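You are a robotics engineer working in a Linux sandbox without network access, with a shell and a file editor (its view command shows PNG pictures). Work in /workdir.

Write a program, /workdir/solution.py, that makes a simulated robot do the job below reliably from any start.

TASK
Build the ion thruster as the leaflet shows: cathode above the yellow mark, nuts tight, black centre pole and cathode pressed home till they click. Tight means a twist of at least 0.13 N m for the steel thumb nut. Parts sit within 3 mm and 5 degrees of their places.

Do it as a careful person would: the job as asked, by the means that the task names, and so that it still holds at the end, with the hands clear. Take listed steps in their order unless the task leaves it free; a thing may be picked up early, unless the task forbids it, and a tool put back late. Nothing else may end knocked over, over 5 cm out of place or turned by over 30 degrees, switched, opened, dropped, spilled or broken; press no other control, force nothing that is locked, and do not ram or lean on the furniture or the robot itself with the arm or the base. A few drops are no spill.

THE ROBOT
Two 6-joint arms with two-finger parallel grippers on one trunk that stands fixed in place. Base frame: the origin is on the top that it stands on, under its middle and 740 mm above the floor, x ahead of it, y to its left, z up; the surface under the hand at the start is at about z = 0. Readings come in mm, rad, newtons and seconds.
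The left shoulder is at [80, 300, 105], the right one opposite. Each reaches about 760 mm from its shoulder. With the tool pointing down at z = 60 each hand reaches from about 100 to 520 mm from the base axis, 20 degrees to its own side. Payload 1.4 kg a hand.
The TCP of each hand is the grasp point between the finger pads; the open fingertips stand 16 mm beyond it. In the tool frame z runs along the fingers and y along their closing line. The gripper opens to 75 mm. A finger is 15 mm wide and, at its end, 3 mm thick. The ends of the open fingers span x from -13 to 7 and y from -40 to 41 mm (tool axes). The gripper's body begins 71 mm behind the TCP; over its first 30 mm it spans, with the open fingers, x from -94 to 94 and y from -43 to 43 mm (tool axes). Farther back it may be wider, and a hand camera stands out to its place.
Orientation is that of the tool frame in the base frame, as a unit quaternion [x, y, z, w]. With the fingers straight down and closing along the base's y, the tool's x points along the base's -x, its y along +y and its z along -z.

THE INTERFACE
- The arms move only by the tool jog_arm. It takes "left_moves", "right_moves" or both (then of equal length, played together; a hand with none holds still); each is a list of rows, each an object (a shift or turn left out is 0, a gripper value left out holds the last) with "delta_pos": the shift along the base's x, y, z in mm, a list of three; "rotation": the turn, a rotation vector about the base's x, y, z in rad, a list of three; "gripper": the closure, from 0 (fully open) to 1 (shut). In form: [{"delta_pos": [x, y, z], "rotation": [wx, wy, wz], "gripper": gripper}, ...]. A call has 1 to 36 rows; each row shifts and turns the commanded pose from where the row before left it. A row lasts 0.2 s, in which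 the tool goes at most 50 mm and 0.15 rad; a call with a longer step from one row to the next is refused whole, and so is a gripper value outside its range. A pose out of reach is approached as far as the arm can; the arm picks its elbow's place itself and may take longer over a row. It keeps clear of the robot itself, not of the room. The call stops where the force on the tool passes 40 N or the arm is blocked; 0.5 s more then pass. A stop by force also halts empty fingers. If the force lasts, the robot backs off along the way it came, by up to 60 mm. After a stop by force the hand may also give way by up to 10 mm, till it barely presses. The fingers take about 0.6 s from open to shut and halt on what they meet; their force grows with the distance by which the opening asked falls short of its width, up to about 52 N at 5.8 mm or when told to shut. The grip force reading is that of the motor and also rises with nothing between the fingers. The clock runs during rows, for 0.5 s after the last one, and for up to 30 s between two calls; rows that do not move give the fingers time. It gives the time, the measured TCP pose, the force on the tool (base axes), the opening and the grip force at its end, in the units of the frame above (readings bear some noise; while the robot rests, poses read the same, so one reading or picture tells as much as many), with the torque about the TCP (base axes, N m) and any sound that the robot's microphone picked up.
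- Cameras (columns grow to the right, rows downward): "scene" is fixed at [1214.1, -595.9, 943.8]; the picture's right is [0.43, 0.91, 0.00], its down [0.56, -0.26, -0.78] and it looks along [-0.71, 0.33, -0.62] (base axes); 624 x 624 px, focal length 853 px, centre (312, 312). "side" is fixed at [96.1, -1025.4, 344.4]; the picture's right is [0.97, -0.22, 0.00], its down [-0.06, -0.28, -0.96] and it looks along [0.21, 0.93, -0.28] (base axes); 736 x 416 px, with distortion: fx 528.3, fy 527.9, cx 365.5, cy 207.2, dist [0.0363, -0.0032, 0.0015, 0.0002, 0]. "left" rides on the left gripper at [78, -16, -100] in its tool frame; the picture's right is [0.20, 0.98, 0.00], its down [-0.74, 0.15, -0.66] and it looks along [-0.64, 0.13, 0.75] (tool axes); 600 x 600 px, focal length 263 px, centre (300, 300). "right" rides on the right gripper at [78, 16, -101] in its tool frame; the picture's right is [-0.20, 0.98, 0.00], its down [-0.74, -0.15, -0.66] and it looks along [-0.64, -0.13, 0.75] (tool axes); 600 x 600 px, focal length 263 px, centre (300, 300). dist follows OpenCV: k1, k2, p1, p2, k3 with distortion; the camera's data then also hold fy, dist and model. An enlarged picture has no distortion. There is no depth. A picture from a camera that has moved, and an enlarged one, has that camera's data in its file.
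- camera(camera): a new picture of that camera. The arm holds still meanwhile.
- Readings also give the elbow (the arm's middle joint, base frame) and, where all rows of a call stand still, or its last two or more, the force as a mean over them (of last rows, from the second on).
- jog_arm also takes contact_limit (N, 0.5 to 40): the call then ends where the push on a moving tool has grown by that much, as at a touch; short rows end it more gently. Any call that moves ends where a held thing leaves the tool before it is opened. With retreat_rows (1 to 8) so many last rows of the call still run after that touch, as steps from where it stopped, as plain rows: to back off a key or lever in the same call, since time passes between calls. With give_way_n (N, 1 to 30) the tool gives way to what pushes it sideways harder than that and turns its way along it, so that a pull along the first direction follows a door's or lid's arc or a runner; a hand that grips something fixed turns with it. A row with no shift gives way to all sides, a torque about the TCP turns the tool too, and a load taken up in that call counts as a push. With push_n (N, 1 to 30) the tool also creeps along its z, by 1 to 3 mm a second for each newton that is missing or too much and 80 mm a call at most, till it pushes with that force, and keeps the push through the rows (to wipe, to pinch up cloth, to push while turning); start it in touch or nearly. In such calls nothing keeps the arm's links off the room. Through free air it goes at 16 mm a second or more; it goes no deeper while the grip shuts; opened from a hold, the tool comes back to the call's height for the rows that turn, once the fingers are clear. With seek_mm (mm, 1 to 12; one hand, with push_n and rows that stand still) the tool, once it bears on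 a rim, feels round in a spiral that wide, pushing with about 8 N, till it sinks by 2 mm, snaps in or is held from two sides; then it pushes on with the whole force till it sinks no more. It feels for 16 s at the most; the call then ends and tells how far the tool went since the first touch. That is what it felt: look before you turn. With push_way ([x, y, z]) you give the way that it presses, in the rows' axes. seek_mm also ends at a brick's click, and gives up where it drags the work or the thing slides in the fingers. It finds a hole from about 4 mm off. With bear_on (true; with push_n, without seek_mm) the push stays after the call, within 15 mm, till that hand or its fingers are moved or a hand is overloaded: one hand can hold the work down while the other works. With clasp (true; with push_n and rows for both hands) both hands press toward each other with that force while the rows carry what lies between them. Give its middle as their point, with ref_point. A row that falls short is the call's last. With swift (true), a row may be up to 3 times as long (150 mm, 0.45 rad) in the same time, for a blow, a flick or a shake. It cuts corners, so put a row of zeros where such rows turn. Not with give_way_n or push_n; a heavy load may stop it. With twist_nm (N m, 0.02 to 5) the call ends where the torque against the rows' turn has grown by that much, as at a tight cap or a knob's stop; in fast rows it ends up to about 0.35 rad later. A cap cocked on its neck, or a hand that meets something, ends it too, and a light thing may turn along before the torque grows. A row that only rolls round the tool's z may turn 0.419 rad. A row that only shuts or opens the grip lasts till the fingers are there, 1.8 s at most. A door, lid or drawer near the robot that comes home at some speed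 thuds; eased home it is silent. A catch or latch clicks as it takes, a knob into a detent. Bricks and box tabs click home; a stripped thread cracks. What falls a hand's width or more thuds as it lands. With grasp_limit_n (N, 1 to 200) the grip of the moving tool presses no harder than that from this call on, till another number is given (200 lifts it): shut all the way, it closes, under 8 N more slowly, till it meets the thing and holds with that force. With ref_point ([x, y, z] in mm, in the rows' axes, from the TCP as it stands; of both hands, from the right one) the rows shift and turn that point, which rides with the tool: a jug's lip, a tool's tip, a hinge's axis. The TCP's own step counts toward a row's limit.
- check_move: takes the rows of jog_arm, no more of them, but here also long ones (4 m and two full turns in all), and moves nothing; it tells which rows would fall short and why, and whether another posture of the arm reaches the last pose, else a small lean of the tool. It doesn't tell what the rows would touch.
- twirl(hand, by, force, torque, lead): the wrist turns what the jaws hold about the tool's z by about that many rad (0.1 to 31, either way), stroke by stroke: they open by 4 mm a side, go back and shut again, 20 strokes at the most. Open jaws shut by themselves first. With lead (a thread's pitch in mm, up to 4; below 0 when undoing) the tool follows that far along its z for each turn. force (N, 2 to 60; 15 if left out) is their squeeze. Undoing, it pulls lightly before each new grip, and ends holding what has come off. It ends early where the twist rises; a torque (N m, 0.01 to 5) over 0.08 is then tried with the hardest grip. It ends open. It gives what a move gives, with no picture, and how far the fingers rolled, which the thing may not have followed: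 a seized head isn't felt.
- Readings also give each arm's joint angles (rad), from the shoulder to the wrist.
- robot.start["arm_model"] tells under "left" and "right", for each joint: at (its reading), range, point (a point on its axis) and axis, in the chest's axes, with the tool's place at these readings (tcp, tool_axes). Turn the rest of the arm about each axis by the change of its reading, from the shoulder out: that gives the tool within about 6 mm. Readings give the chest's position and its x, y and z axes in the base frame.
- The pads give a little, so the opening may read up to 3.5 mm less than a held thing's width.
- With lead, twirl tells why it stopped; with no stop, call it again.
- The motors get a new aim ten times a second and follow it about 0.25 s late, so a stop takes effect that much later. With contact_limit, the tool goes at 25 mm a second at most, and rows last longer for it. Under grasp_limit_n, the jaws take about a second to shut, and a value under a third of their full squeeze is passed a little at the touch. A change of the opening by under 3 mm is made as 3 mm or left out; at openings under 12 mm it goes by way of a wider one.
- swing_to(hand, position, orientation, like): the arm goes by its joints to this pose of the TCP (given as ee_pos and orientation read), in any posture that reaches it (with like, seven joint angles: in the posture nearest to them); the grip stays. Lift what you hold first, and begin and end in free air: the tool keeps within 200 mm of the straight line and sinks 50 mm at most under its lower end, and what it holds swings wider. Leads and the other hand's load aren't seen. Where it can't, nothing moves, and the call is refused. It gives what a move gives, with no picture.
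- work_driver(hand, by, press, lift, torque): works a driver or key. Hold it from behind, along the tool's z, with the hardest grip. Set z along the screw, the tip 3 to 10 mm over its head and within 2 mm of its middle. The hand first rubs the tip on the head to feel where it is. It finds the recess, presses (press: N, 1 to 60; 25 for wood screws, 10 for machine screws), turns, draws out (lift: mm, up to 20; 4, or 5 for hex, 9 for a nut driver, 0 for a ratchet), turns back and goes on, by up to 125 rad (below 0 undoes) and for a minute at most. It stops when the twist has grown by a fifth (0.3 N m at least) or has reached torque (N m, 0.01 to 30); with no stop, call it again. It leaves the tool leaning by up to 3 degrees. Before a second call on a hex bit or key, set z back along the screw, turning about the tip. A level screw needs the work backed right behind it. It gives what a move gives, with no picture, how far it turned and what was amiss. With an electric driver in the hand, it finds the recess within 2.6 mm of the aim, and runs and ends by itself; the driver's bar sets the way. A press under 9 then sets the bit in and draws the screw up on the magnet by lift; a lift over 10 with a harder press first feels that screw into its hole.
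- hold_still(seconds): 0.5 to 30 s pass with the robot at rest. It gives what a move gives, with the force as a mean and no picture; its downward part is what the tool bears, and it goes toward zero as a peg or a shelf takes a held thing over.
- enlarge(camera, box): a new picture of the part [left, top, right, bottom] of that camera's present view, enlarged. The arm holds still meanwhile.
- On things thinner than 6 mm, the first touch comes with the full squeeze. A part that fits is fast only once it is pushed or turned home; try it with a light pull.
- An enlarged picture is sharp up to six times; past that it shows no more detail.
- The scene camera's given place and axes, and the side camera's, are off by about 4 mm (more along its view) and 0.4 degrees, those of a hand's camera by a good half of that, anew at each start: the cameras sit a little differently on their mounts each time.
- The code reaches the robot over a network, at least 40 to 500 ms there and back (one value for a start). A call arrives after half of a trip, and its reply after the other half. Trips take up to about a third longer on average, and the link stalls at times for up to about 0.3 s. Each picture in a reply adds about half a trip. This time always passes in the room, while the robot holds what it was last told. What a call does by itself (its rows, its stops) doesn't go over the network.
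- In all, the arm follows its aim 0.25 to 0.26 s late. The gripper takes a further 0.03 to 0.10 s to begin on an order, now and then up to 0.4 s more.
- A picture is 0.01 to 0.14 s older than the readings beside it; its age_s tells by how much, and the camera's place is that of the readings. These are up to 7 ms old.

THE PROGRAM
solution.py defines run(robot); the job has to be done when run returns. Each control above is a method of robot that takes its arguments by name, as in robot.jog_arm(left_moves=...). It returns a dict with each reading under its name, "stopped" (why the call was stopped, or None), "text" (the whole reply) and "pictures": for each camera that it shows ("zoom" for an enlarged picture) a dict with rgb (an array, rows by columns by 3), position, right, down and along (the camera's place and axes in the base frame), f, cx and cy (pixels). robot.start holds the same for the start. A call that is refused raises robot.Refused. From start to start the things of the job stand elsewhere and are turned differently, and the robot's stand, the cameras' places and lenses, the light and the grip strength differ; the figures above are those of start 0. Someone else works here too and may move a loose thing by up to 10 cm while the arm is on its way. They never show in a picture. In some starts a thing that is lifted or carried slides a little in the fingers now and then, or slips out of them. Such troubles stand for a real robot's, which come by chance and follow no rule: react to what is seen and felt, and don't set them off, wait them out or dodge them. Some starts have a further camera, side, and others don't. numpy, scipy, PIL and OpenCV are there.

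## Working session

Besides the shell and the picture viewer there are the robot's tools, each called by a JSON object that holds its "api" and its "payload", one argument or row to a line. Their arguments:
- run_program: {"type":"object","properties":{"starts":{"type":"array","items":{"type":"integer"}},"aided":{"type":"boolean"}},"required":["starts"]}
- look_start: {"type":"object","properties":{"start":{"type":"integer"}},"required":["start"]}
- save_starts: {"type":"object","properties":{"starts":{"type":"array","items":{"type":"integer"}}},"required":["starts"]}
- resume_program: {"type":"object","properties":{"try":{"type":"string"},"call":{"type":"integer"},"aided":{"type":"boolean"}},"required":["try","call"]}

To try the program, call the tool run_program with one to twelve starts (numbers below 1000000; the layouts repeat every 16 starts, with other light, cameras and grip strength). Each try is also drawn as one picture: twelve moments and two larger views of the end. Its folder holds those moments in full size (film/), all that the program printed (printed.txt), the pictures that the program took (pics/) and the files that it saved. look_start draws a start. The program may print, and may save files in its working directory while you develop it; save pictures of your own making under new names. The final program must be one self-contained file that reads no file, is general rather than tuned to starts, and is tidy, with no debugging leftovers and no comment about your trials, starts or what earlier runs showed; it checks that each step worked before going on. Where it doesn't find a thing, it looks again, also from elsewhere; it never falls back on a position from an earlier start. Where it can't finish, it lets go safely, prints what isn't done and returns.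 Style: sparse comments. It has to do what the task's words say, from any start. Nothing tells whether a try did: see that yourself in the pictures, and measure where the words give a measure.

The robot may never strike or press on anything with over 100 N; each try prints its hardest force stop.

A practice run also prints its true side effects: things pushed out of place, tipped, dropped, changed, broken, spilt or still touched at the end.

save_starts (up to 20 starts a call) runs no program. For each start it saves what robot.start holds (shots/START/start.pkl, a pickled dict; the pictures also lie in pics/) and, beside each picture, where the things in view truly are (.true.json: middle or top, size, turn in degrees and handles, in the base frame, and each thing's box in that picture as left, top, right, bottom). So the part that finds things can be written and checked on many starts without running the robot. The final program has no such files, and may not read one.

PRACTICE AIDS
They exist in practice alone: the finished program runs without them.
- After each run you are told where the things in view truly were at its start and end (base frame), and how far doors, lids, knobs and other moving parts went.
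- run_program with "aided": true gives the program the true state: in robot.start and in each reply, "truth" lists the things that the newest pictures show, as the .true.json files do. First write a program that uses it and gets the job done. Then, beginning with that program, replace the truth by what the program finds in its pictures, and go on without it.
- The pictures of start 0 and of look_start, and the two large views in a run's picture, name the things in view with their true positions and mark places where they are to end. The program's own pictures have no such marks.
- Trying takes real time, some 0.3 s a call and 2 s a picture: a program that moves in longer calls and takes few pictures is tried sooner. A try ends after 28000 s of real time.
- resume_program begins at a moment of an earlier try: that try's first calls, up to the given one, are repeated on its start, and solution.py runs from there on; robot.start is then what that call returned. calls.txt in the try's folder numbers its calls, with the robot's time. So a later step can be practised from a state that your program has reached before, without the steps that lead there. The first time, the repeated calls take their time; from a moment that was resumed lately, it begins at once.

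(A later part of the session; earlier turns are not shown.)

```bash
cd /workdir; cat src/h_building*
```

```text
# ---------------------------------------------------------------- handling

PARKED = (-55, 220)  # degrees toward the other arm, and radius
ROUND = ((30, 280), (0, 300), (25, 150), (60, 220), (-20, 200), PARKED)
OVER, RELAY = STUD_TOP + 9, 0.7


class Seat:
    """Where a part belongs, on the fixture or on the part of the kind on.

    Above that, the part's foot enters at mouth, is let go at drop and stays at proud till it is pressed or turned home.
    """

    def __init__(self, kind, place, mouth, drop=0.0, proud=0.0, on=None):
        self.kind, self.local, self.on = kind, shift(*place), on
        self.mouth, self.drop, self.proud = mouth, drop, proud
        self.part, self.clicked = None, False

    def pose(self, world):
        return world.origin() @ next((p.pose for p in world.built if p.kind is self.on), np.eye(4)) @ self.local

    def site(self, world):
        pose = shift(0, 0, self.drop) @ self.pose(world)
        return Site(world, self.kind, pose, max(OVER - pose[2, 3], self.mouth - self.drop + 9), (4.0,),
                    fussy=0.15 if self.kind is CATHODE else 1.0)


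class Handler:
    """Finds, takes and sets down loose parts."""

    def __init__(self, robot):
        self.world, self.refused = World(), robot.Refused
        self.arms = [Arm(robot, side, self.world.belief) for side in ("right", "left")]

    def travel(self, arm, q):
        for other in self.arms:
            if other is not arm and abs(other.q[0] + other.outward * PARKED[0] * DEG) > 0.3:
                self.park(other)
        self.cross(arm, q)

    def cross(self, arm, q):
        load = arm.held and Body(arm.held.shape, arm.hold)
        if not arm.follow(route(self.world, arm, q, load)):
            raise Trouble("the arm was stopped on its way")

    def lookout(self, arm, azimuth, radius):
        postures = overhead(arm, -arm.outward * azimuth * DEG, radius, 165, np.arange(0, 30, 3) * DEG)
        return postures[np.argmax(arm.margin(postures) > 0.08)]

    def park(self, arm):
        self.cross(arm, self.lookout(arm, *PARKED))

    def sight(self, arm):
        """Measures how the arm is off against the thruster, if that is in view."""
        P = self.world.thruster().points
        view = arm.view(P)
        return view.mean() > 0.5 and self.world.sight_thruster(arm.zoom(P[view], 10))

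    def take_bearings(self, arm):
        """Finds the thruster with this arm's camera and learns from three sights of it how the arm is off."""
        world, sights = self.world, 0
        middle = world.thruster().middle
        for q in viewpoints(world, arm, middle, 140) if world.anchored else [self.lookout(arm, *place) for place in ROUND]:
            self.travel(arm, q)
            if sights:
                sights += self.sight(arm)
            elif world.anchored:
                sights += world.find_thruster(arm.zoom(middle[None], 100 + 0.15 * norm(middle - arm.tool[:3, 3])))
            else:
                sights += world.find_thruster(arm.picture())
            if sights == 3:
                break
        return sights > 0

    def survey(self):
        for arm in self.arms:
            self.park(arm)
            calibrate(arm)
        for arm in [arm for arm in self.arms if not self.take_bearings(arm)]:
            self.take_bearings(arm)
        if not self.world.anchored:
            raise Trouble("the fixture was not found")
        for arm in self.arms[::-1]:
            for place in sorted(ROUND, reverse=True):
                self.travel(arm, self.lookout(arm, *place))
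                self.sight(arm)
                self.world.scan(arm.picture())
        self.world.find_furniture()
        self.world.clues[CATHODE] += [p.middle for p in self.world.spare(HOLDER)]
        for kind in KINDS:
            self.search(kind, 5)

    def search(self, kind, patience):
        """Looks for the missing parts of a kind where the chance to see one is best, given where none has shown so far."""
        world = self.world
        if world.lacking(kind) <= 0:
            return
        spots = vector(*np.meshgrid(np.arange(0, 700, 20), np.arange(-900, 900, 20)), OVER).reshape(-1, 3)
        spots[:, 2] = world.floor(spots) + min(kind.width, kind.shape.hi[2]) / 2
        near = [(p, 1) for p in world.clues[kind]] + [(b.middle, 0.1) for b in world.trays + [world.thruster()]]
        chance = sum(weight * (1 + (norm((spots - p)[:, :2], axis=1) / 80) ** 2) ** -1.5 for p, weight in near)
        views = [(arm, self.lookout(arm, *place)) for arm in self.arms for place in product(range(-100, 101, 20), range(150, 400, 80))]
        views = [(arm, q) for arm, q in views if clearance(arm, q[None], OPENING, world.easels + MOUNTS) > 9]
        odds = np.array([arm.view(spots, q, world.things()) * (1.9 - norm(spots - arm.lens.eye, axis=1) / 250).clip(0, 0.85)
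                         for arm, q in views])
        for _ in range(patience):
            best = np.argmax(odds @ chance)
            (arm, q), here, odds[best] = views[best], odds[best].copy(), 0
            self.travel(arm, q)
            arm.open(OPENING)
            self.sight(arm)
            world.scan(arm.picture())
            while world.lacking(kind) > 0 and (here * chance).max() > 0.15 * (odds * chance).max():
                middle = spots[np.argmax(here * chance)]
                tile = (np.abs(spots - middle) < [85, 85, 7]).all(1) & (here > 0)
                pic = arm.zoom(spots[tile], kind.shape.radius + 10)
                world.adopt(pic, kind, tumbled_guesses(pic, kind, middle[2], 12))
                chance[tile] *= 1 - here[tile]
                here[tile] = 0
            if world.lacking(kind) <= 0:
                world.clues[kind].clear()
                return

    def locate(self, kind):
        """The loose parts of that kind, the nearest to the thruster first."""
        world = self.world
        self.search(kind, 3 if world.spare(kind) else 10)
        if not world.spare(kind):
            raise Trouble(f"no {kind.name} was found")
        return sorted(world.spare(kind), key=lambda p: (p.score <= FAIR, norm(p.middle - world.origin()[:3, 3])))

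    def site(self, part):
        world = self.world
        rest = world.rested(part)[0]
        on_top = part.middle[2] > DECK and np.abs(apply(inv(world.origin()), part.middle)[:2]).max() < 60
        rise = max(RISE, OVER - part.points[:, 2].min()) if on_top else RISE
        return Site(world, part.kind, rest if part.pose[2, 3] < rest[2, 3] + 4 else part.pose, rise, without=[part])

    def rests(self, part, upright):
        """Sites on the bare bench at which a part may be set down to be gripped anew."""
        world, kind = self.world, part.kind
        room = 75 if kind is PLATE else 55
        taker, giver = (min(self.arms, key=lambda a: norm(a.base[:3, 3] - p)) for p in (part.middle, world.origin()[:3, 3]))
        spots = sorted(world.map.bare(room - 5), key=lambda s: sum((norm(a.base[:3, 3] - s) - 300) ** 2 for a in (taker, giver)))
        chosen, obstacles = [], world.things(part) + MOUNTS
        for s in spots:
            if len(chosen) < 4 and s[0] > 140 and all(norm(s - c) > 50 for c in chosen):
                chosen += [s] * all(b.clearance(s[None], 80) > room for b in obstacles)
        headings = np.arange(0, 360, 360 if upright and kind is not PLATE else 45) * DEG
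        turns = yaw(headings) @ pitch(0.0 if upright else 92 * DEG) @ shift(*-kind.shape.middle)
        return [Site(world, kind, shift(s[0], s[1], -lowest(T, kind.shape.corners)) @ T, without=[part]) for T in turns for s in chosen]

    def relays(self, part, goal):
        """Where a part may be put, taken again and carried on to, with the cost of that. A tumbled one is stood up in stages."""
        if part.upright or part.kind in (PLATE, CATHODE):
            return [(rest, rest, goal, RELAY) for rest in self.rests(part, part.kind is not CATHODE)]
        standing, lying = self.rests(part, True), self.rests(part, False)
        return ([(rest.tipped(), rest, goal, RELAY) for rest in standing]
                + [(rest.tipped(), rest, then.tipped(), 3 * RELAY) for rest, then in zip(lying, cycle(standing))])

    def plan(self, part, goal):
        """The best way to take the part to the goal, or to a rest from where it gets there more safely."""
        start, grips = self.site(part), grips_of(part.kind)
        best, target = serve(self.arms, grips, [start, goal]), goal
        limit = best.cost if best else np.inf
        taking = limit > 1.3 and serve(self.arms, grips, [start])
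        for put, take, onward, toll in self.relays(part, goal) if taking else ():
            second = serve(self.arms, grips, [take, onward], limit - toll - taking.cost)
            first = second and serve(self.arms, grips, [start, put], limit - toll - second.cost)
            if first:
                best, target, limit = first, put, first.cost + second.cost + toll
        return best and Option(limit, arm=best.arm, above=best.stance.above, part=part, goal=target)

    def descend(self, arm, stance):
        """Brings the open hand to above the stance."""
        if np.abs(lifted(arm, stance.above, self.world.safe_height()) - arm.q).max() > 0.08:
            self.travel(arm, stance.above)
        arm.open(stance.gap)
        if not arm.follow(between([arm.q, stance.above])[1:]):
            raise Trouble("the arm was stopped on its way down")

    def grasp(self, arm, part, grip, stance):
        world = self.world
        part.pose = stance.pose
        world.fumbles.append(stance.tool)
        self.descend(arm, stance)
        if not (world.inspect(arm, part, 2.5) or world.inspect(arm, part, 8)):
            raise Lost(part, "is not where it was")
        if clearance(arm, arm.joints(shift(0, 0, 3) @ part.pose @ grip)[None], stance.gap, world.things(part)) < -3:
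            raise Trouble(f"the {part.kind.name} has moved")
        arm.move(shift(0, 0, RISE - 5) @ part.pose @ grip, shift(0, 0, 7) @ part.pose @ grip, contact_limit=12)
        if not world.inspect(arm, part, 1.5):
            raise Trouble(f"the {part.kind.name} is not between the fingers")
        arm.move(part.pose @ grip, contact_limit=12)
        if norm((arm.tool - part.pose @ grip)[:3, 3]) > 6:
            raise Trouble(f"the hand does not get to the {part.kind.name}")
        arm.shut()
        if not -4.5 < arm.gap - part.kind.span(grip) < 3:
            raise Lost(part, "was not gripped")
        world.loose.remove(part)
        world.fumbles.pop()
        hold = inv(arm.tool) @ part.pose
        arm.held, arm.hold = part, shift(0, -(hold @ grip)[1, 3], 0) @ hold
        arm.move(shift(0, 0, RISE) @ arm.tool)

    def stance(self, arm, site):
        grip = inv(arm.hold)
        bounds = site.bounds(arm, grip[None])[0] + 0.2 * np.abs(arm.joints(site.poses @ grip)[:, 5] - arm.q[5]).clip(0, 1)
        stance = site.stance(arm, grip, bounds)
        if not stance:
            raise Trouble(f"the {site.kind.name} can't be put there as it is held")
        return stance

    def bring(self, arm, site_of):
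        """Carries the held part to above a site and measures how it sits in the fingers."""
        stance = self.stance(arm, site_of())
        for _ in range(2):
            self.travel(arm, stance.above)
            self.sight(arm)
            for doubt in (3.0, 8.0):
                if self.world.check_hold(arm, arm.zoom(apply(arm.tool @ arm.hold, arm.held.shape.points), 3 * doubt + 5), doubt):
                    break
            stance, first = self.stance(arm, site_of()), stance
            if np.abs(stance.above - first.above).max() < 0.15:
                break
        return stance

    def let_go(self, arm, gap, rise=RISE):
        arm.open(gap)
        arm.move(shift(0, 0, rise) @ arm.tool)

    def set_down(self, arm, site):
        part, stance = arm.held, self.bring(arm, lambda: site)
        arm.follow(between([arm.q, stance.above])[1:])
        arm.move(shift(0, 0, 8) @ stance.tool, contact_limit=12)
        arm.move(shift(0, 0, -3) @ stance.tool, step=2, within=5, contact_limit=6)
        part.pose = stance.pose
        self.world.loose.append(part)
        self.let_go(arm, stance.gap)

    def put_aside(self, arm):
        part = arm.held
        sites = self.rests(part, part.kind is not CATHODE) + self.rests(part, part.upright) + [self.site(part)]
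        site = next((s for limit in (1.0, np.inf) for s in sites if serve([arm], inv(arm.hold)[None], [s], limit)), None)
        if not site:
            raise Trouble(f"there is no place to put the {part.kind.name} down")
        self.set_down(arm, site)

    def fetch(self, seat):
        """Returns the arm that now holds a part for the seat."""
        world = self.world
        for _ in range(8):
            goal, parts = seat.site(world), self.locate(seat.kind)
            plan = next(filter(None, (self.plan(part, goal) for part in parts)), None)
            if not plan:
                raise Lost(parts[0], "can't be reached")
            arm, part = plan.arm, plan.part
            reared = lifted(arm, plan.above, world.safe_height())[1] < -0.7  # there the arm is known least well
            self.travel(arm, next(viewpoints(world, arm, part.middle), plan.above) if reared else plan.above)
            world.scan(arm.picture())
            way = part in world.loose and serve([arm], grips_of(part.kind), [self.site(part), plan.goal])
            if way:
                self.grasp(arm, part, way.grip, way.stance)
                if plan.goal is goal:
                    return arm
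                self.set_down(arm, plan.goal)
        raise Trouble(f"the {seat.kind.name} could not be taken")


# ---------------------------------------------------------------- assembly

SEATS = [Seat(SMALL_COIL, (0, 0, DECK), 44),
         Seat(CHANNEL, (0, 0, DECK), 40),
         Seat(RING, (0, 0, 4), 44, 36.5, on=CHANNEL),
         Seat(POLE, (0, 0, POST_TOP), 8, 1.5, 1.5),
         *(Seat(LARGE_COIL, (*p, DECK), 44) for p in POSTS),
         Seat(PLATE, (0, 0, POST_TOP), 18),
         *(Seat(NUT, (*p, PLATE_TOP), 14, 5, 4.5) for p in POSTS),
         Seat(CATHODE, (BORE_X, 0, 8), 16, 2, 1.5, on=PLATE)]
TIGHT, TWIST = 0.13, 0.2


class Fitting:
    """Puts the part that an arm holds into its seat."""

    def __init__(self, world, arm, seat, stance):
        self.world, self.arm, self.seat, self.part = world, arm, seat, arm.held
        self.spin, self.sighted = frame((inv(seat.pose(world)) @ stance.pose)[:3, :3]), False

    def tool(self, height):
        return self.seat.pose(self.world) @ shift(0, 0, height) @ self.spin @ inv(self.arm.hold)

    @property
    def miss(self):
        return offset(inv(self.seat.pose(self.world) @ self.spin) @ self.arm.tool @ self.arm.hold)

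    def look(self):
        arm = self.arm
        P = apply(arm.tool @ arm.hold, self.part.shape.points)
        pic = arm.zoom(np.vstack([P, P - 10 * UP]), 25)
        if not self.world.sight_thruster(pic):
            arm.belief.fade(arm.errors[DRIFT], 0, 5.0)
            if not self.world.sight_thruster(pic):
                return False
        self.sighted = True
        return self.world.check_hold(arm, pic, 1.0)

    def line_up(self):
        """The joints stick in small moves, so each correction is made on a way down."""
        for patience in range(5):
            self.arm.move(self.tool(self.seat.mouth + 9), self.tool(self.seat.mouth + 2.5), contact_limit=12)
            if self.look() and norm(self.miss[:2]) < 0.7 + 0.1 * patience and norm(self.miss[3:]) < 1.2 * DEG:
                return
        if not self.sighted:
            raise Trouble(f"the seat of the {self.seat.kind.name} does not show")

    def sink(self, height, step):
        """Tells whether the part got below that height; the soft arm lags, so it aims lower."""
        for lead in (2.5, 7):
            if self.miss[2] > height:
                self.arm.move(self.tool(height - lead), step=step, within=np.inf, contact_limit=8)
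        return self.miss[2] <= height

    def insert(self):
        seat = self.seat
        for _ in range(3):
            self.line_up()
            if not self.sink(seat.mouth - 4, 2):
                self.arm.jog([{}] * 2, push_n=6, push_way=[0, 0, -1], seek_mm=4)
            if self.miss[2] <= seat.mouth - 4 and self.sink(seat.drop + 2, 5):
                return
        raise Trouble(f"the {seat.kind.name} does not go in")


def longest_run(good):
    """The indices of the longest stretch of a ring of flags that are all set."""
    ring = np.roll(np.arange(len(good)), -np.argmin(good))
    return max((run[1:] for run in np.split(ring, np.nonzero(~good[ring])[0][1:])), key=len)


class Wrench:
    """The arm and grip that turn a nut farthest in one stroke."""
    GAP, HEIGHT = NUT.width + 8, 2.0

    def __init__(self, world, arms, seat):
        self.world, self.seat = world, seat
        site = Site(world, NUT, seat.pose(world) @ shift(0, 0, self.HEIGHT), 25, (4.0,), [seat.part])
        choices = [(arm, grip, abs(lean)) for arm in arms for grip, lean in zip(grips_of(NUT), LEANS) if abs(lean) < 50 * DEG]
        postures = [arm.joints(site.poses @ grip) for arm, grip, _ in choices]
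        reached = [choice[0].margin(q) > 0.07 for choice, q in zip(choices, postures)]

        def cost(i, good):
            return 24 / max(len(longest_run(good)) - 1, 0.01) + choices[i][2]

        def exact(i, limit):
            arm, grip, _ = choices[i]
            good = np.array([ok and clearance(arm, q[None], self.GAP, site.obstacles) > 1.5 for ok, q in zip(reached[i], postures[i])])
            run = longest_run(good)
            entry = site.stance(arm, grip, np.where(np.isin(np.arange(len(good)), run), site.bounds(arm, grip[None])[0], np.inf))
            return entry and Option(cost(i, good), arm=arm, grip=grip, run=run, entry=entry)

        best = cheapest(np.array([cost(i, good) for i, good in enumerate(reached)]), exact, 10)
        if not best:
            raise Trouble("a nut can't be turned")
        self.arm, self.grip, self.entry = best.arm, best.grip, best.entry
        self.end = best.run[0] * SPIN
        self.start = self.end + (len(best.run) - 1) * SPIN

    def turn_of(self, tool):
        middle = (self.start + self.end) / 2
        return middle + heading((inv(self.seat.pose(self.world) @ yaw(middle)) @ tool @ inv(self.grip))[:, 0])

    def swing(self, to, sink=0.0, **options):
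        """Turns the hand about the stud; tells how far it went."""
        start = self.turn_of(self.arm.tool)
        share = np.linspace(0, 1, 2 + int(abs(to - start) / 0.28))[1:]
        turns = shift(0, 0, self.HEIGHT - sink * share) @ yaw(start + (to - start) * share)
        self.arm.move(*(self.seat.pose(self.world) @ turns @ self.grip), **options)
        return start - self.turn_of(self.arm.tool)

    def stroke(self, length=np.inf, swift=True):
        """Turns the nut on; tells how far, and whether the twist rose."""
        arm = self.arm
        end = max(self.end, self.start - length)
        self.swing(self.start, swift=True)
        arm.shut()
        if abs(arm.gap - NUT.width + 1) > 3:
            raise Trouble("the nut is not between the fingers")
        turned = self.swing(end, 1.2, within=np.inf, twist_nm=TWIST, swift=swift)
        hard = "torque grew" in (arm.reply["stopped"] or "") or arm.twist > TIGHT + 0.05
        arm.open(self.GAP)
        return turned, hard


class Builder(Handler):
    def examine(self, arm, seat, proud):
        """Makes sure that the part shows in its seat and tells whether about so much above it; in doubt, it looks from elsewhere."""
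        world, part, least = self.world, seat.part, np.inf
        for q in [None, *islice(viewpoints(world, arm, seat.pose(world)[:3, 3]), 2)]:
            if q is not None:
                self.travel(arm, q)
            pic = arm.zoom(Body(part.shape, seat.pose(world)).points, 30)
            world.sight_thruster(pic)
            body = Body(part.shape, seat.pose(world) @ shift(0, 0, proud))
            found = fit(pic, body, spread([0.5, 0.5, 2], 0.5), world.blockers(arm, part))
            off = offset(inv(seat.pose(world)) @ found.pose)
            least = min(least, off[2] if found.score > 0.5 else np.inf)
            if least < proud + 2.5:
                part.pose = inv(world.origin()) @ body.pose
                if seat.kind in (CHANNEL, PLATE):
                    part.pose = part.pose @ shift(*off[:2], 0) @ yaw(off[5])
                return True
        if least > seat.proud + 2.5:
            world.built.remove(part)
            seat.part = None
            raise Lost(Part(part.kind, seat.pose(world)), "is not in its place")
        return False

    def mount(self, seat):
        world = self.world
        arm = self.fetch(seat)
        part = arm.held
        try:
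            stance = self.bring(arm, lambda: seat.site(world))
            arm.follow(between([arm.q, stance.above])[1:])
            arm.heard.clear()
            Fitting(world, arm, seat, stance).insert()
            self.let_go(arm, stance.gap)
        except Lost:
            if norm((part.pose - seat.pose(world))[:2, 3]) > 8:
                raise
            self.let_go(arm, seat.kind.width + 8)
        part.pose = inv(world.origin()) @ seat.pose(world) @ shift(0, 0, seat.proud)
        seat.part, seat.clicked = part, "snap" in arm.heard
        world.built.append(part)
        self.examine(arm, seat, seat.proud)

    def press(self, seat):
        world, kind = self.world, seat.kind
        site = Site(world, kind, seat.pose(world) @ shift(0, 0, seat.proud), 22, (-kind.width / 2,), [seat.part], 1.0)
        way = serve(self.arms, pokes_at(kind), [site])
        if not way:
            raise Trouble(f"the {kind.name} can't be reached from above")
        arm, poke = way.arm, inv(site.poses[0]) @ way.stance.tool
        self.descend(arm, way.stance)
        for height in (12, 3):
            self.sight(arm)
            arm.move(seat.pose(world) @ shift(0, 0, seat.proud + height) @ poke, contact_limit=10)
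        arm.heard.clear()
        for force in (14, 23, 30):
            arm.jog([{}] * 8, push_n=force, push_way=[0, 0, -1])
            seat.clicked |= "snap" in arm.heard
            if seat.clicked:
                break
        arm.move(shift(0, 0, 22) @ way.stance.tool)
        arm.open(kind.width + 14)
        if not (self.examine(arm, seat, 0) and seat.clicked):
            raise Trouble(f"the {kind.name} did not click home")

    def tighten(self, seat):
        wrench = Wrench(self.world, self.arms, seat)
        arm, entry = wrench.arm, wrench.entry
        self.descend(arm, entry)
        self.sight(arm)
        arm.move(shift(0, 0, 10) @ entry.tool, entry.tool, contact_limit=10)
        total, tight = 0.0, False
        with suppress(Trouble):
            while not tight and total < 8 * 2 * np.pi:
                turned, hard = wrench.stroke()
                total += max(turned, 1.0)
                tight = hard and wrench.stroke(0.8, False)[1]
        arm.open(wrench.GAP)
        wrench.swing(wrench.turn_of(entry.tool), swift=True)
        arm.move(shift(0, 0, 25) @ entry.tool)
        seat.part.pose = seat.local
        if not (self.examine(arm, seat, 0) and tight):
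            raise Trouble("the nut is not tight")

    def install(self, seat):
        if not seat.part:
            self.mount(seat)
        if seat.kind in (POLE, CATHODE):
            self.press(seat)
        if seat.kind is NUT:
            self.tighten(seat)

    def recover(self):
        """Frees the hands after a step that went wrong."""
        for arm in self.arms:
            if arm.squeezing and not arm.held:
                arm.open(arm.gap + 8)
            arm.rise(self.world.safe_height())
            if arm.held:
                self.put_aside(arm)

    def withdraw(self):
        self.recover()
        for arm in self.arms:
            self.park(arm)

    def persist(self, step, *args):
        """Tells whether the step worked within a few attempts."""
        for attempt in range(12):
            try:
                if attempt:
                    self.recover()
                step(*args)
                return True
            except (Trouble, self.refused) as trouble:
                print(f"Trouble: {trouble}")
                if isinstance(trouble, Lost):
                    self.world.forget(trouble.part)
        return False


def run(robot):
    builder, seats = Builder(robot), list(SEATS)
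    if builder.persist(builder.survey):
        while seats and builder.persist(builder.install, seats[0]):
            del seats[0]
    left = [f"fit the {seat.kind.name}" for seat in seats]
    if not builder.persist(builder.withdraw):
        left.append("clear the hands")
    print("Not done: " + ", ".join(left) if left else "The thruster is built.")
```

```bash
cd /workdir; cat src/f_world* src/e_finding*
```

```text
# ---------------------------------------------------------------- what is known of the room

NOISE = spread([0.15, 0.15, 0.2], 0.08)
SURE, FAIR, LIKELY = 0.75, 0.7, 0.6  # shares of a part's edges that the picture bears out
STANDING = spread([3, 3, 2], [0.5, 0.5, 4])
LYING = spread(4, [9, 9, 1])
EASEL = Shape([Hull([(x, y, z) for x in (-215, 215) for y, z in ((-102, 0), (-102, 10), (-25, 270), (100, 270), (100, 0))])], grid=40)
MOUNTS = [Body(Shape([Cylinder(52, 0, 110), Cylinder(35, 0, 900)], grid=40), np.eye(4)),
          *(Body(Shape([Cylinder(48, 0, 160), Cylinder(72, 0, 110), box(-65, 65, -120, 120, 0, 45)], grid=40), shift(60, y, 0)) for y in (300, -300))]


class World:
    def __init__(self):
        self.belief, self.map = Belief(), BenchMap()
        self.built, self.loose = [], []  # built parts are in the fixture's frame
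        self.trays, self.easels, self.anchored = [], [], False
        self.clues = {kind: [] for kind in KINDS}  # where parts went missing
        self.fumbles = []  # poses of the tool at which a grip failed

    def origin(self, x=None):
        x = self.belief.x if x is None else x
        return shift(x[..., -3], x[..., -2], 0) @ yaw(x[..., -1])

    def thruster(self, *without):
        return Body(Group([Body(FIXTURE, np.eye(4)), *(p for p in self.built if p not in without)]), self.origin())

    def things(self, *without):
        return [p for p in self.loose if p not in without] + [self.thruster(*without)] * self.anchored + self.easels

    def floor(self, spots):
        """The height of the bench, a tray or the thruster beneath the spots."""
        tops = [(t.pose, 122, TRAY_FLOOR) for t in self.trays] + [(self.origin(), (83, 68), 12), (self.origin(), 49, DECK)]
        tops += [(self.origin(), p.shape.hi[0], PLATE_TOP) for p in self.built if p.kind in (CHANNEL, PLATE)]
        return np.max([z * (np.abs(apply(inv(T), spots)[..., :2]) < size).all(-1) * (spots[..., 2] > z - 5) for T, size, z in tops], 0)

    def safe_height(self):
        return 20 + max([STUD_TOP] + [p.points[:, 2].max() for p in self.built])

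    def blockers(self, arm, *without):
        load = [Body(arm.held.shape, arm.tool @ arm.hold)] if arm.held and arm.held not in without else []
        return self.things(*without) + load

    def measure(self, pic, body, pose_of, free, blockers, least):
        """Fits the body in the picture and learns from a good fit how the arm is off."""
        arm = pic.arm

        def seen(x):
            return inv(arm.tool_at(pic.q, x) @ arm.mount) @ pose_of(x)

        found = fit(arm.posed(pic), body, 2 * (self.belief.doubt(seen) + free) + spread(1, 0.4), blockers)
        if found.score >= least:
            relative = inv(pic.pose) @ found.pose
            self.belief.update(seen, relative, found.info, free + NOISE)
            found.pose = arm.posed(pic).pose @ relative
        return found

    def sight_thruster(self, pic):
        others = [b for b in self.blockers(pic.arm) if not isinstance(b.shape, Group)]
        return self.measure(pic, self.thruster(), self.origin, 0, others, 0.5).score >= 0.5

    def find_thruster(self, pic):
        """Looks for the thruster with an arm, or a thruster, that may be far from where it is believed."""
        arm, shape = pic.arm, self.thruster().shape
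        fits = [fit(arm.posed(pic), Body(shape, T), spread(5, 2.5)) for T in fixture_guesses(pic)]
        for nod, twist in product((-5, 0, 5), (-4, 0, 4)) if self.anchored else ():
            T = pic.tool @ pitch(nod * DEG) @ yaw(twist * DEG) @ inv(pic.tool) @ self.origin()
            fits.append(fit(pic, Body(shape, T), spread(10, 2.5), tries=2))
        best = max(fits, key=lambda f: f.score * (f.count > 200), default=None)
        if not best or best.score < 0.6 or best.count <= 200:
            return False
        if not self.anchored or norm((best.pose - self.origin())[:2, 3]) > 70:
            self.belief.fade(np.arange(-3, 0), 0, np.array([100, 100, 0.5]))
            self.belief.x[-3:] = *best.pose[:2, 3], heading(best.pose[:, 0])
        self.belief.update(lambda x: inv(arm.tool_at(pic.q, x) @ arm.mount) @ self.origin(x), inv(pic.pose) @ best.pose, best.info,
                           spread(2, 0.5))
        self.anchored = True
        return self.sight_thruster(pic)

    def check_hold(self, arm, pic, doubt):
        """Measures how the held part sits in the fingers, between which it may slide and swing."""
        cov = carried(spread([doubt, 0.4, doubt], [0.6, doubt, 0.3 * doubt]), shift(0, 0, -PAD) @ arm.hold)
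        found = fit(pic, Body(arm.held.shape, arm.posed(pic).tool @ arm.hold), cov, self.things())
        if found.score >= 0.5:
            arm.hold = inv(pic.tool) @ found.pose
        return found.score >= 0.5

    def spare(self, kind):
        return [p for p in self.loose if p.kind is kind]

    def lacking(self, kind):
        return kind.count - sum(p.kind is kind for p in self.built) - sum(p.score > FAIR for p in self.spare(kind))

    def forget(self, part):
        self.clues[part.kind].append(part.middle)
        self.loose = [p for p in self.loose if p is not part]

    def twinned(self, part):
        return any(p is not part and p.kind is part.kind and norm(p.middle - part.middle) < 12 for p in self.loose)

    def clashes(self, part, depth):
        P = part.points
        return self.twinned(part) or any(b.clearance(P, 0) < -depth for b in self.things(part) + MOUNTS)

    def match(self, pic, part, pose, cov, tries=1):
        """The part's fit near the pose; it scores nothing where too little of the part shows or its colours are wrong."""
        blockers = self.blockers(pic.arm, part)
        found = fit(pic, Body(part.shape, pose), carried(cov, shift(*-part.shape.middle)), blockers, tries)
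        there = Part(part.kind, found.pose)
        if found.score < 0.3 or found.count < 0.45 * len(visible_edges(pic, there, (), False)[0]) or not looks_right(pic, there, blockers):
            found.score = 0.0
        return found

    def rested(self, part):
        """The nearest pose in which the part rests on the bench or a tray, and how freely it may differ from that."""
        if part.pose[2, 2] > 0.99:
            return shift(*part.pose[:2, 3], self.floor(part.middle)) @ yaw(heading(part.pose[:, 0])), spread([30, 30, 0.5], [0.4, 0.4, 30])
        low = min(apply(part.pose, part.shape.corners), key=lambda p: p[2])
        return shift(0, 0, self.floor(low) - low[2]) @ part.pose, carried(spread([30, 30, 0.7], 30), frame(part.pose[:3, :3]))

    def close_match(self, pic, part, pose, doubt):
        if pose[2, 2] > 0.9:
            erect = shift(*apply(pose, part.shape.middle)) @ yaw(heading(pose[:, 0])) @ shift(*-part.shape.middle)
            found = self.match(pic, part, erect, spread(doubt, [1, 1, 4]), 3)
        else:
            found = self.match(pic, part, pose, spread(doubt, [5, 5, 1]), 3)
        return found if found.score > SURE else max(found, self.match(pic, part, pose, spread(doubt, 8), 3), key=lambda f: f.score)

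    def inspect(self, arm, part, doubt=4.0):
        """Measures a loose part in an enlarged picture; tells whether it is there and, if it is new, which way round."""
        pic, kind, new = arm.zoom(part.points, 3 * doubt + 5), part.kind, part not in self.loose
        found = self.close_match(pic, part, part.pose, doubt)
        if new and kind in (CHANNEL, POLE, NUT, CATHODE):
            other, found = sorted((found, self.close_match(pic, part, found.pose @ kind.flip, doubt)), key=lambda f: f.evidence)
            if other.evidence > 0.75 * found.evidence:
                return False
        if found.score < (LIKELY if found.pose[2, 2] > 0.9 else FAIR if new else 0.5):
            return False
        if kind.reversible and found.pose[2, 2] < -0.5:
            found = self.close_match(pic, part, found.pose @ kind.flip, 1.0)
        part.pose, part.range, part.score = found.pose, norm(part.middle - pic.eye), max(found.score, 0 if new else part.score)
        rest, free = self.rested(part)
        relative, off = inv(pic.pose) @ part.pose, offset(inv(rest) @ part.pose)
        if self.trays and part.range < 300 and norm(off[:3]) < 5 and norm(off[3:]) < 4 * DEG:
            self.belief.update(lambda x: inv(arm.tool_at(pic.q, x) @ arm.mount) @ rest, relative, found.info, free + NOISE)
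            off = offset(inv(rest) @ arm.posed(pic).pose @ relative)
            part.pose = rest @ nudge(np.linalg.solve(found.info + inv(free), found.info @ off))
        return True

    def recheck(self, pic):
        """Forgets the parts that should show in the picture and don't."""
        for part in list(self.loose):
            far = norm(part.middle - pic.eye)
            P, _ = visible_edges(pic, part, (), False)
            if far > min(330, 1.5 * part.range + 100) or pic.sees(apply(part.pose, P), self.blockers(pic.arm, part)).mean() < 0.8:
                continue
            found = self.match(pic, part, part.pose, STANDING if part.upright else LYING)
            if found.score > SURE:
                part.pose, part.range = found.pose, far
            if not (found.score > SURE or self.inspect(pic.arm, part)) or self.twinned(part):
                self.forget(part)
            pic.arm.posed(pic)

    def adopt(self, pic, kind, guesses):
        """Adds the guessed parts that the picture and then a close look bear out."""
        fresh = []
        for part in [Part(kind, T) for T in guesses]:
            if norm(part.middle - pic.eye) < 480 and not self.clashes(part, 7):
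                found = self.match(pic, part, part.pose, STANDING if part.pose[2, 2] == 1 else LYING)
                part.pose, part.score = found.pose, found.score
                fresh += [part] * int(found.score > (0.55 if part.upright else 0.42))
        for part in sorted(fresh, key=lambda p: -p.score)[:kind.count + 1]:
            if (part.score > SURE or self.lacking(kind) > 0) and not self.clashes(part, 7) and self.inspect(pic.arm, part):
                afloat = norm((part.pose - self.rested(part)[0])[:3, 3]) > 12 and self.thruster().clearance(part.points) > 4
                self.loose += [part] * (not afloat and not self.clashes(part, 3.5))
        pic.arm.posed(pic)

    def scan(self, pic):
        """Brings what is known of the loose parts up to date with the picture; of new ones, it finds those that stand."""
        plans = {}
        self.map.add(pic.arm.posed(pic))
        self.recheck(pic)
        for kind in KINDS:
            if kind.circles and (self.lacking(kind) or self.spare(kind)):
                self.adopt(pic, kind, standing_guesses(pic, plans, kind, self.floor))

    def find_furniture(self):
        middle = self.origin()[:3, 3]
        trays = [self.map.rectangle(colour, 250, 250, middle, 600) for colour in ("blue", "black")]
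        self.trays = [Body(TRAY, T) for score, T in trays if score > 0.4]
        score, T = self.map.rectangle("white", 420, 193, middle, 430)
        self.easels = [Body(EASEL, T @ yaw(np.pi * (apply(inv(T), middle)[1] > 0)))] if score > 0.1 else []
        self.loose = [p for p in self.loose if all(easel.clearance(p.middle[None]) > -3 for easel in self.easels) or p.score > SURE]


def calibrate(arm):
    """Finds from the fingers where the hand camera really sits."""
    info, pull = inv(spread(3, 0.2)), np.zeros(6)
    for gap in (45, OPENING):
        arm.open(gap)
        edges = finger_outline(arm.gap, arm.mount[:3, 3])
        pic = arm.zoom(apply(arm.tool, edges.outline(None)[0]), 4)
        pic.pose, pic.hand = arm.given_mount, []
        found = fit(pic, Body(edges, np.eye(4)), spread(2, 0.2))
        if found.score > LIKELY:
            info, pull = info + found.info, pull + found.info @ offset(found.pose)
    arm.mount = inv(nudge(np.linalg.solve(info, pull))) @ arm.given_mount


# ---------------------------------------------------------------- finding things

class Part(Body):
    def __init__(self, kind, pose):
        super().__init__(kind.shape, pose)
        self.kind, self.score, self.range = kind, 0.0, np.inf

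    @property
    def upright(self):
        return self.pose[2, 2] > 0.9


def tints(colour):
    """Red and blue against green, and the brightness."""
    r, g, b = np.moveaxis(colour + 4.0, -1, 0)
    return r / g, b / g, g


def yellowish(colour):
    red, blue, light = tints(colour)
    return (blue < 0.68) & (red > 0.85) & ~coppery(colour) & (light > 30)


def fixture_guesses(pic):
    """Poses of the fixture around the picture's yellow patches; the camera's tilt may be far off."""
    P, D = (a[::3] for a in joined(FIXTURE.edges[:4]))
    turns = yaw(np.arange(0, 360, 5) * DEG) @ shift(-69, 0, -12)
    points, ways = (np.einsum("kij,nj->kni", turns[:, :3], np.c_[a, np.full(len(a), w)]) for a, w in ((P, 1), (D, 0)))
    _, _, stats, centres = cv2.connectedComponentsWithStats(yellowish(pic.soft).astype(np.uint8))
    pose, guesses = pic.pose, []
    for area, centre in zip(stats[1:, 4], centres[1:]):
        spot = pic.on_level(centre, 12)
        patch = pic.project(spot + np.array([(14.5 * i, 14.5 * j, 0) for i, j in CORNERS]))
        if norm(spot - pic.eye) > 800 or not 0.2 < area / (cv2.contourArea(patch.astype(np.float32)) + 1) < 2.5:
            continue
        for cant, nod in product(np.arange(-6, 7, 3) * DEG, np.arange(-8, 9, 2) * DEG):
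            pic.pose = pic.tool @ roll(cant) @ pitch(nod) @ inv(pic.tool) @ pose
            spot = pic.on_level(centre, 12)
            score = support(pic, *pic.tangents(points + spot, ways), 4).mean(1)
            guesses.append((score.max(), pose @ inv(pic.pose) @ shift(*spot) @ turns[score.argmax()]))
        pic.pose = pose
    return [T for _, T in sorted(guesses, key=lambda g: -g[0])[:6]]


class Plan:
    """A picture as seen from straight above, true to scale at one height."""

    def __init__(self, pic, level, size=640):
        self.corner = np.r_[pic.on_level(pic.centre * [1, 0.6], level)[:2].clip(pic.eye[:2] - 200, pic.eye[:2] + 200) - size / 2, level]
        self.pic, self.level = pic, level
        uv = pic.project(self.corner + vector(*np.meshgrid(np.arange(size), np.arange(size)), 0))
        self.shown = sample(pic.free, uv) * pic.inside(uv)
        self.colour = sample(pic.soft, uv)
        self.field = direction_field(self.colour, sample(pic.plain, uv) * self.shown, pic.grain, 2)

    def place(self, rows, cols, level):
        return self.pic.on_level(self.pic.project(self.corner + vector(cols, rows, 0)), level)

    def circles(self, radii, level, most):
        """Centres of the best matches to concentric circles."""
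        scale = (self.pic.eye[2] - self.level) / (self.pic.eye[2] - level)
        n = int(max(radii) * scale) + 4
        x, y = np.meshgrid(np.arange(-n, n + 1), np.arange(-n, n + 1))
        band = sum(np.exp(-0.5 * (np.hypot(x, y) - r * scale) ** 2) / r ** 0.5 for r in radii)
        band /= band.sum()
        a = 2 * np.arctan2(y, x)
        score = -sum(cv2.filter2D(self.field[..., i], -1, band * f(a)) for i, f in enumerate((np.cos, np.sin)))
        return self.place(*peaks(score, 9, 0.1, most), level)


def brass_heading(pic, spot):
    turns = np.arange(0, 360, 4) * DEG
    block = vector(*np.meshgrid(np.arange(32, 48, 3), np.arange(-9, 10, 3)), 24).reshape(-1, 3)
    share = yellowish(pic.colours(spot + np.einsum("kij,nj->kni", yaw(turns)[:, :3, :3], block))).mean(1)
    return np.angle(share ** 4 @ np.exp(1j * turns)) if share.max() > 0.3 else None


def looks_right(pic, part, blockers):
    """Whether the colours on the part's near side and near end suit its kind."""
    kind, eye = part.kind, apply(inv(part.pose), pic.eye)

    def colours(r, heights, around=np.arange(16) * np.pi / 8):
        a, z = np.meshgrid(heading(eye) + around, heights)
        P = apply(part.pose, vector(r * np.cos(a), r * np.sin(a), z).reshape(-1, 3))
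        return pic.colours(P)[pic.sees(P, blockers)]

    def grey(c):
        red, blue, _ = tints(c)
        return len(c) > 2 and np.mean((red > 0.74) & (red < 1.25) & (blue < 1.32) & (blue > 0.7)) > 0.55

    def light(c):
        return np.median(c[:, 1]) if len(c) else np.nan

    if kind is PLATE:
        return grey(colours(36, [4]))
    r, end = kind.width / 2, kind.height * (eye[2] > 0)
    slant = np.arccos(abs(unit(eye - end * UP)[2]))
    side = colours(r, kind.height * np.array([0.3, 0.5, 0.7]), np.linspace(-1, 1, 9))
    if slant > 12 * DEG and (kind in (LARGE_COIL, SMALL_COIL)) != (len(side) > 2 and coppery(side).mean() > 0.4):
        return False
    face, middle = colours(r - (1.5 if kind is CHANNEL else 3.2), [end]), colours(1.5, [end])
    if not part.upright or kind in (RING, CATHODE):  # bright metal mirrors what is beside it
        return True
    if kind is POLE:
        return light(face) < 0.7 * light(colours(r + 8, [0]))
    return grey(face) and (kind is not NUT or light(middle) < 0.85 * light(face))


def standing_guesses(pic, plans, kind, floor):
    top = TRAY_FLOOR + kind.height
    level = 46 if top > 35 else 16
    if level not in plans:
        plans[level] = Plan(pic, level)
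    for spot in plans[level].circles(kind.circles, top, 3 * kind.count + 5):
        spot = pic.on_level(pic.project(spot), floor(spot - (kind.height - 6) * UP) + kind.height) - kind.height * UP
        a = brass_heading(pic, spot) if kind is PLATE else 0.0
        if a is not None:
            yield shift(*spot) @ yaw(a)


CELLS = np.stack(np.meshgrid(np.arange(-11, 12), np.arange(-11, 12)), -1).reshape(-1, 2)


@cache
def stencils(kind):
    """The kind's attitudes to the line of sight, and for each how its edges run in the cells of a patch."""
    attitudes, masks, cell = [], [], kind.shape.radius / 10
    for tilt, spin in product(range(0, 91 if kind.reversible or kind is PLATE else 181, 15), range(0, 360, 30 if kind is PLATE else 360)):
        view = pitch((180 - tilt) * DEG) @ yaw(spin * DEG) @ shift(*-kind.shape.middle)
        eye = apply(inv(view), -250 * UP)
        P, D = joined([kind.shape.outline(eye)] + KNURL * (kind is NUT and 50 < tilt < 130))
        shows = ~kind.shape.hides(P, eye, -0.15)
        for T in yaw(np.arange(0, 360, 10 if tilt % 180 or kind is PLATE else 360) * DEG) @ view:
            a, b = (Q[:, :2] / (1 + Q[:, 2:] / 250) / cell for Q in (apply(T, P[shows]), apply(T, (P + 0.1 * D)[shows])))
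            turn = 2 * heading(b - a)
            share = (1 - np.abs(CELLS[:, None] - a)).clip(0).prod(-1)
            mask = share @ np.c_[np.cos(turn), np.sin(turn)] * kind.shape.step / cell
            masks.append((mask / norm(mask, axis=1, keepdims=True).clip(0.7)).ravel())
            attitudes.append(T)
    return np.array(attitudes), unit(np.array(masks, np.float32))


def busy_spots(pic, step, level):
    """A grid of spots at that level, where the picture shows edges."""
    grid = np.arange(-420, 420, step)
    spots = vector(*np.meshgrid(grid + pic.eye[0], grid + pic.eye[1]), level).reshape(-1, 3)
    spots = spots[pic.inside(pic.project(spots)) & (norm(spots - pic.eye, axis=1) < 480)]
    edges = cv2.GaussianBlur(norm(pic.field(2), axis=2) * pic.free, (0, 0), step * pic.f / 56)
    return spots[sample(edges, pic.project(spots)[:, None])[:, 0] > min(0.05, 25 / pic.f)] if len(spots) else spots


def tumbled_guesses(pic, kind, level, most):
    """Poses of the kind in any attitude, with its middle near that level."""
    (attitudes, masks), cell = stencils(kind), kind.shape.radius / 10
    spots = busy_spots(pic, cell, level)
    rays = unit(spots - pic.eye)
    across = unit(pic.pose[:3, 0] - (rays + pic.pose[:3, 2]) * (rays @ pic.pose[:3, :1]) / (1 + rays @ pic.pose[:3, 2:3]))
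    axes = np.stack([across, np.cross(rays, across), rays], 1)
    uv = pic.project(spots)
    steps = pic.project(spots[:, None] + cell * axes[:, :2]) - uv[:, None]
    blurs = 2 ** np.log2(0.8 * norm(steps[:, 0], axis=1)).clip(0, 3).round()
    scores, best = np.zeros(len(spots)), np.zeros(len(spots), int)
    for blur in np.unique(blurs):
        chosen = np.nonzero(blurs == blur)[0]
        for i in np.array_split(chosen, 1 + len(chosen) // 2000):
            patches = sample(pic.field(blur), uv[i, None] + CELLS @ steps[i]).reshape(len(i), -1)
            erect = (axes[i, :, 2] @ attitudes[:, :3, 2].T) ** 2  # most things stand or lie
            match = patches @ masks.T / np.sqrt(norm(patches, axis=1, keepdims=True) + 1) * (1 - 0.6 * erect * (1 - erect))
            scores[i], best[i] = match.max(1), match.argmax(1)
    for _ in range(min(most, len(spots))):
        i = scores.argmax()
        yield frame(axes[i].T, spots[i]) @ attitudes[best[i]]
        alike = attitudes[best, :3, 2] @ attitudes[best[i], :3, 2] > 0.87
        scores *= np.where(norm(spots - spots[i], axis=1) < 5 * cell, 0.93 * ~alike, 1)


class BenchMap:
    """What colour the bench top has where, summed over pictures."""
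    CELL, CORNER, CELLS = 4.0, np.array([-100.0, -900.0, 4.0]), (400, 260)

    def __init__(self):
        self.spots = self.CORNER + self.CELL * vector(*np.meshgrid(*map(np.arange, self.CELLS[::-1])), 0)
        self.votes = {name: np.zeros(self.CELLS) for name in ("green", "blue", "black", "white")}

    def add(self, pic):
        uv = pic.project(self.spots)
        weight = sample(pic.free, uv) * pic.inside(uv) * (300 / norm(self.spots - pic.eye, axis=-1)) ** 3
        red, blue, light = tints(sample(pic.soft, uv))
        green = (red < 0.8) & (blue > 0.8) & (blue < 1.24)
        if (green * weight).sum() > 100:
            usual = np.average(light, weights=green * weight)
            masks = green, (red < 0.85) & (blue > 1.24), (red > 0.8) & (light < 0.7 * usual), (red > 0.85) & (light > usual)
            for votes, mask in zip(self.votes.values(), masks):
                votes += mask * weight

    def bare(self, radius):
        """Spots with nothing but green bench top within the radius."""
        green = self.votes["green"] > 0.5 * sum(self.votes.values()) + 0.02
        room = cv2.distanceTransform(cv2.medianBlur(green.astype(np.uint8), 5), cv2.DIST_L2, 5) * self.CELL
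        return self.spots[::4, ::4][room[::4, ::4] > radius]

    def rectangle(self, colour, width, depth, near, within):
        """The pose of the rectangle that is most of that colour, with green along its sides."""
        total = sum(self.votes.values()) + 0.05
        mine, green = self.votes[colour] / total, self.votes["green"] / total
        n = int(np.hypot(width, depth) / 2 / self.CELL) + 5
        grid = self.CELL * vector(*np.meshgrid(np.arange(-n, n + 1), np.arange(-n, n + 1)), 0)
        best = (0.0, None)
        allowed = norm(self.spots - near, axis=-1) < within
        for a in np.arange(0, 90 if width == depth else 180, 2) * DEG:
            out = (np.abs(apply(yaw(-a), grid)[..., :2]) - [width / 2, depth / 2]).max(-1)
            kernel = np.clip(-out / self.CELL, -1, 1) * (out < 14) * np.where(out > -14, 1, 0.1)
            score = cv2.filter2D(mine - green, -1, kernel / np.abs(kernel).sum()) * allowed
            best = max(best, (score.max(), shift(*self.spots.reshape(-1, 3)[score.argmax(), :2], 0) @ yaw(a)), key=lambda b: b[0])
        return best
```

```bash
cd /workdir; cat dev/dbg.sh dev/tr.sh; cat dev/full.py; grep -n "Trouble" runs/029_start36/debug.txt | head -20
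```

```text
#!/bin/bash
# dbg.sh run from to
f=$(ls -d /workdir/runs/$1*|head -1)/debug.txt
awk -v a=${2:-0} -v b=${3:-99999} '/^\[[0-9]+ /{n=substr($1,2)+0} n>=a&&n<=b&&/^\[[0-9]+ /' $f | sed -E 's/ \{"(left|right) joints allow[^}]*\}//; s/_moves//; s/jog_arm //; s/ +/ /g; s/\[ /[/g; s/ \]/]/g; s/'"'"'//g' | cut -c1-${4:-250}
#!/bin/bash
# tr.sh RUN : troubles and sounds per start
for d in $(ls -dv /workdir/runs/$1*); do echo "== $(basename $d) $(grep SAVED $d/debug.txt | tail -1 | cut -d' ' -f1-5)"; grep -E "(install|survey|recover) TROUBLE|'heard'" $d/debug.txt | sed -E "s/ +(jog_arm|hold_still).*'heard': '([a-z, ]*)'.*/ heard \2/; s/ TROUBLE//; s/ [0-9]+s\]/]/" | cut -c1-${2:-80} | tr '\n' ';'; echo; done
def run(robot):
    try:
        if STATE: b = restore(robot, STATE); b.refused = robot.Refused; upgrade(b)
        else:
            b = Builder(Recorder(robot)); b.done = 0; b.survey(); save(b, 'survey')
        for seat in SEATS[b.done:]:
            if not b.persist(b.install, seat): break
            b.done += 1
            save(b, f's{b.done}')
        print('DONE' if b.done == 14 else 'FAILED', b.persist(b.withdraw))
    except Exception:
        note(_tb.format_exc()); print(_tb.format_exc()[-200:])
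```

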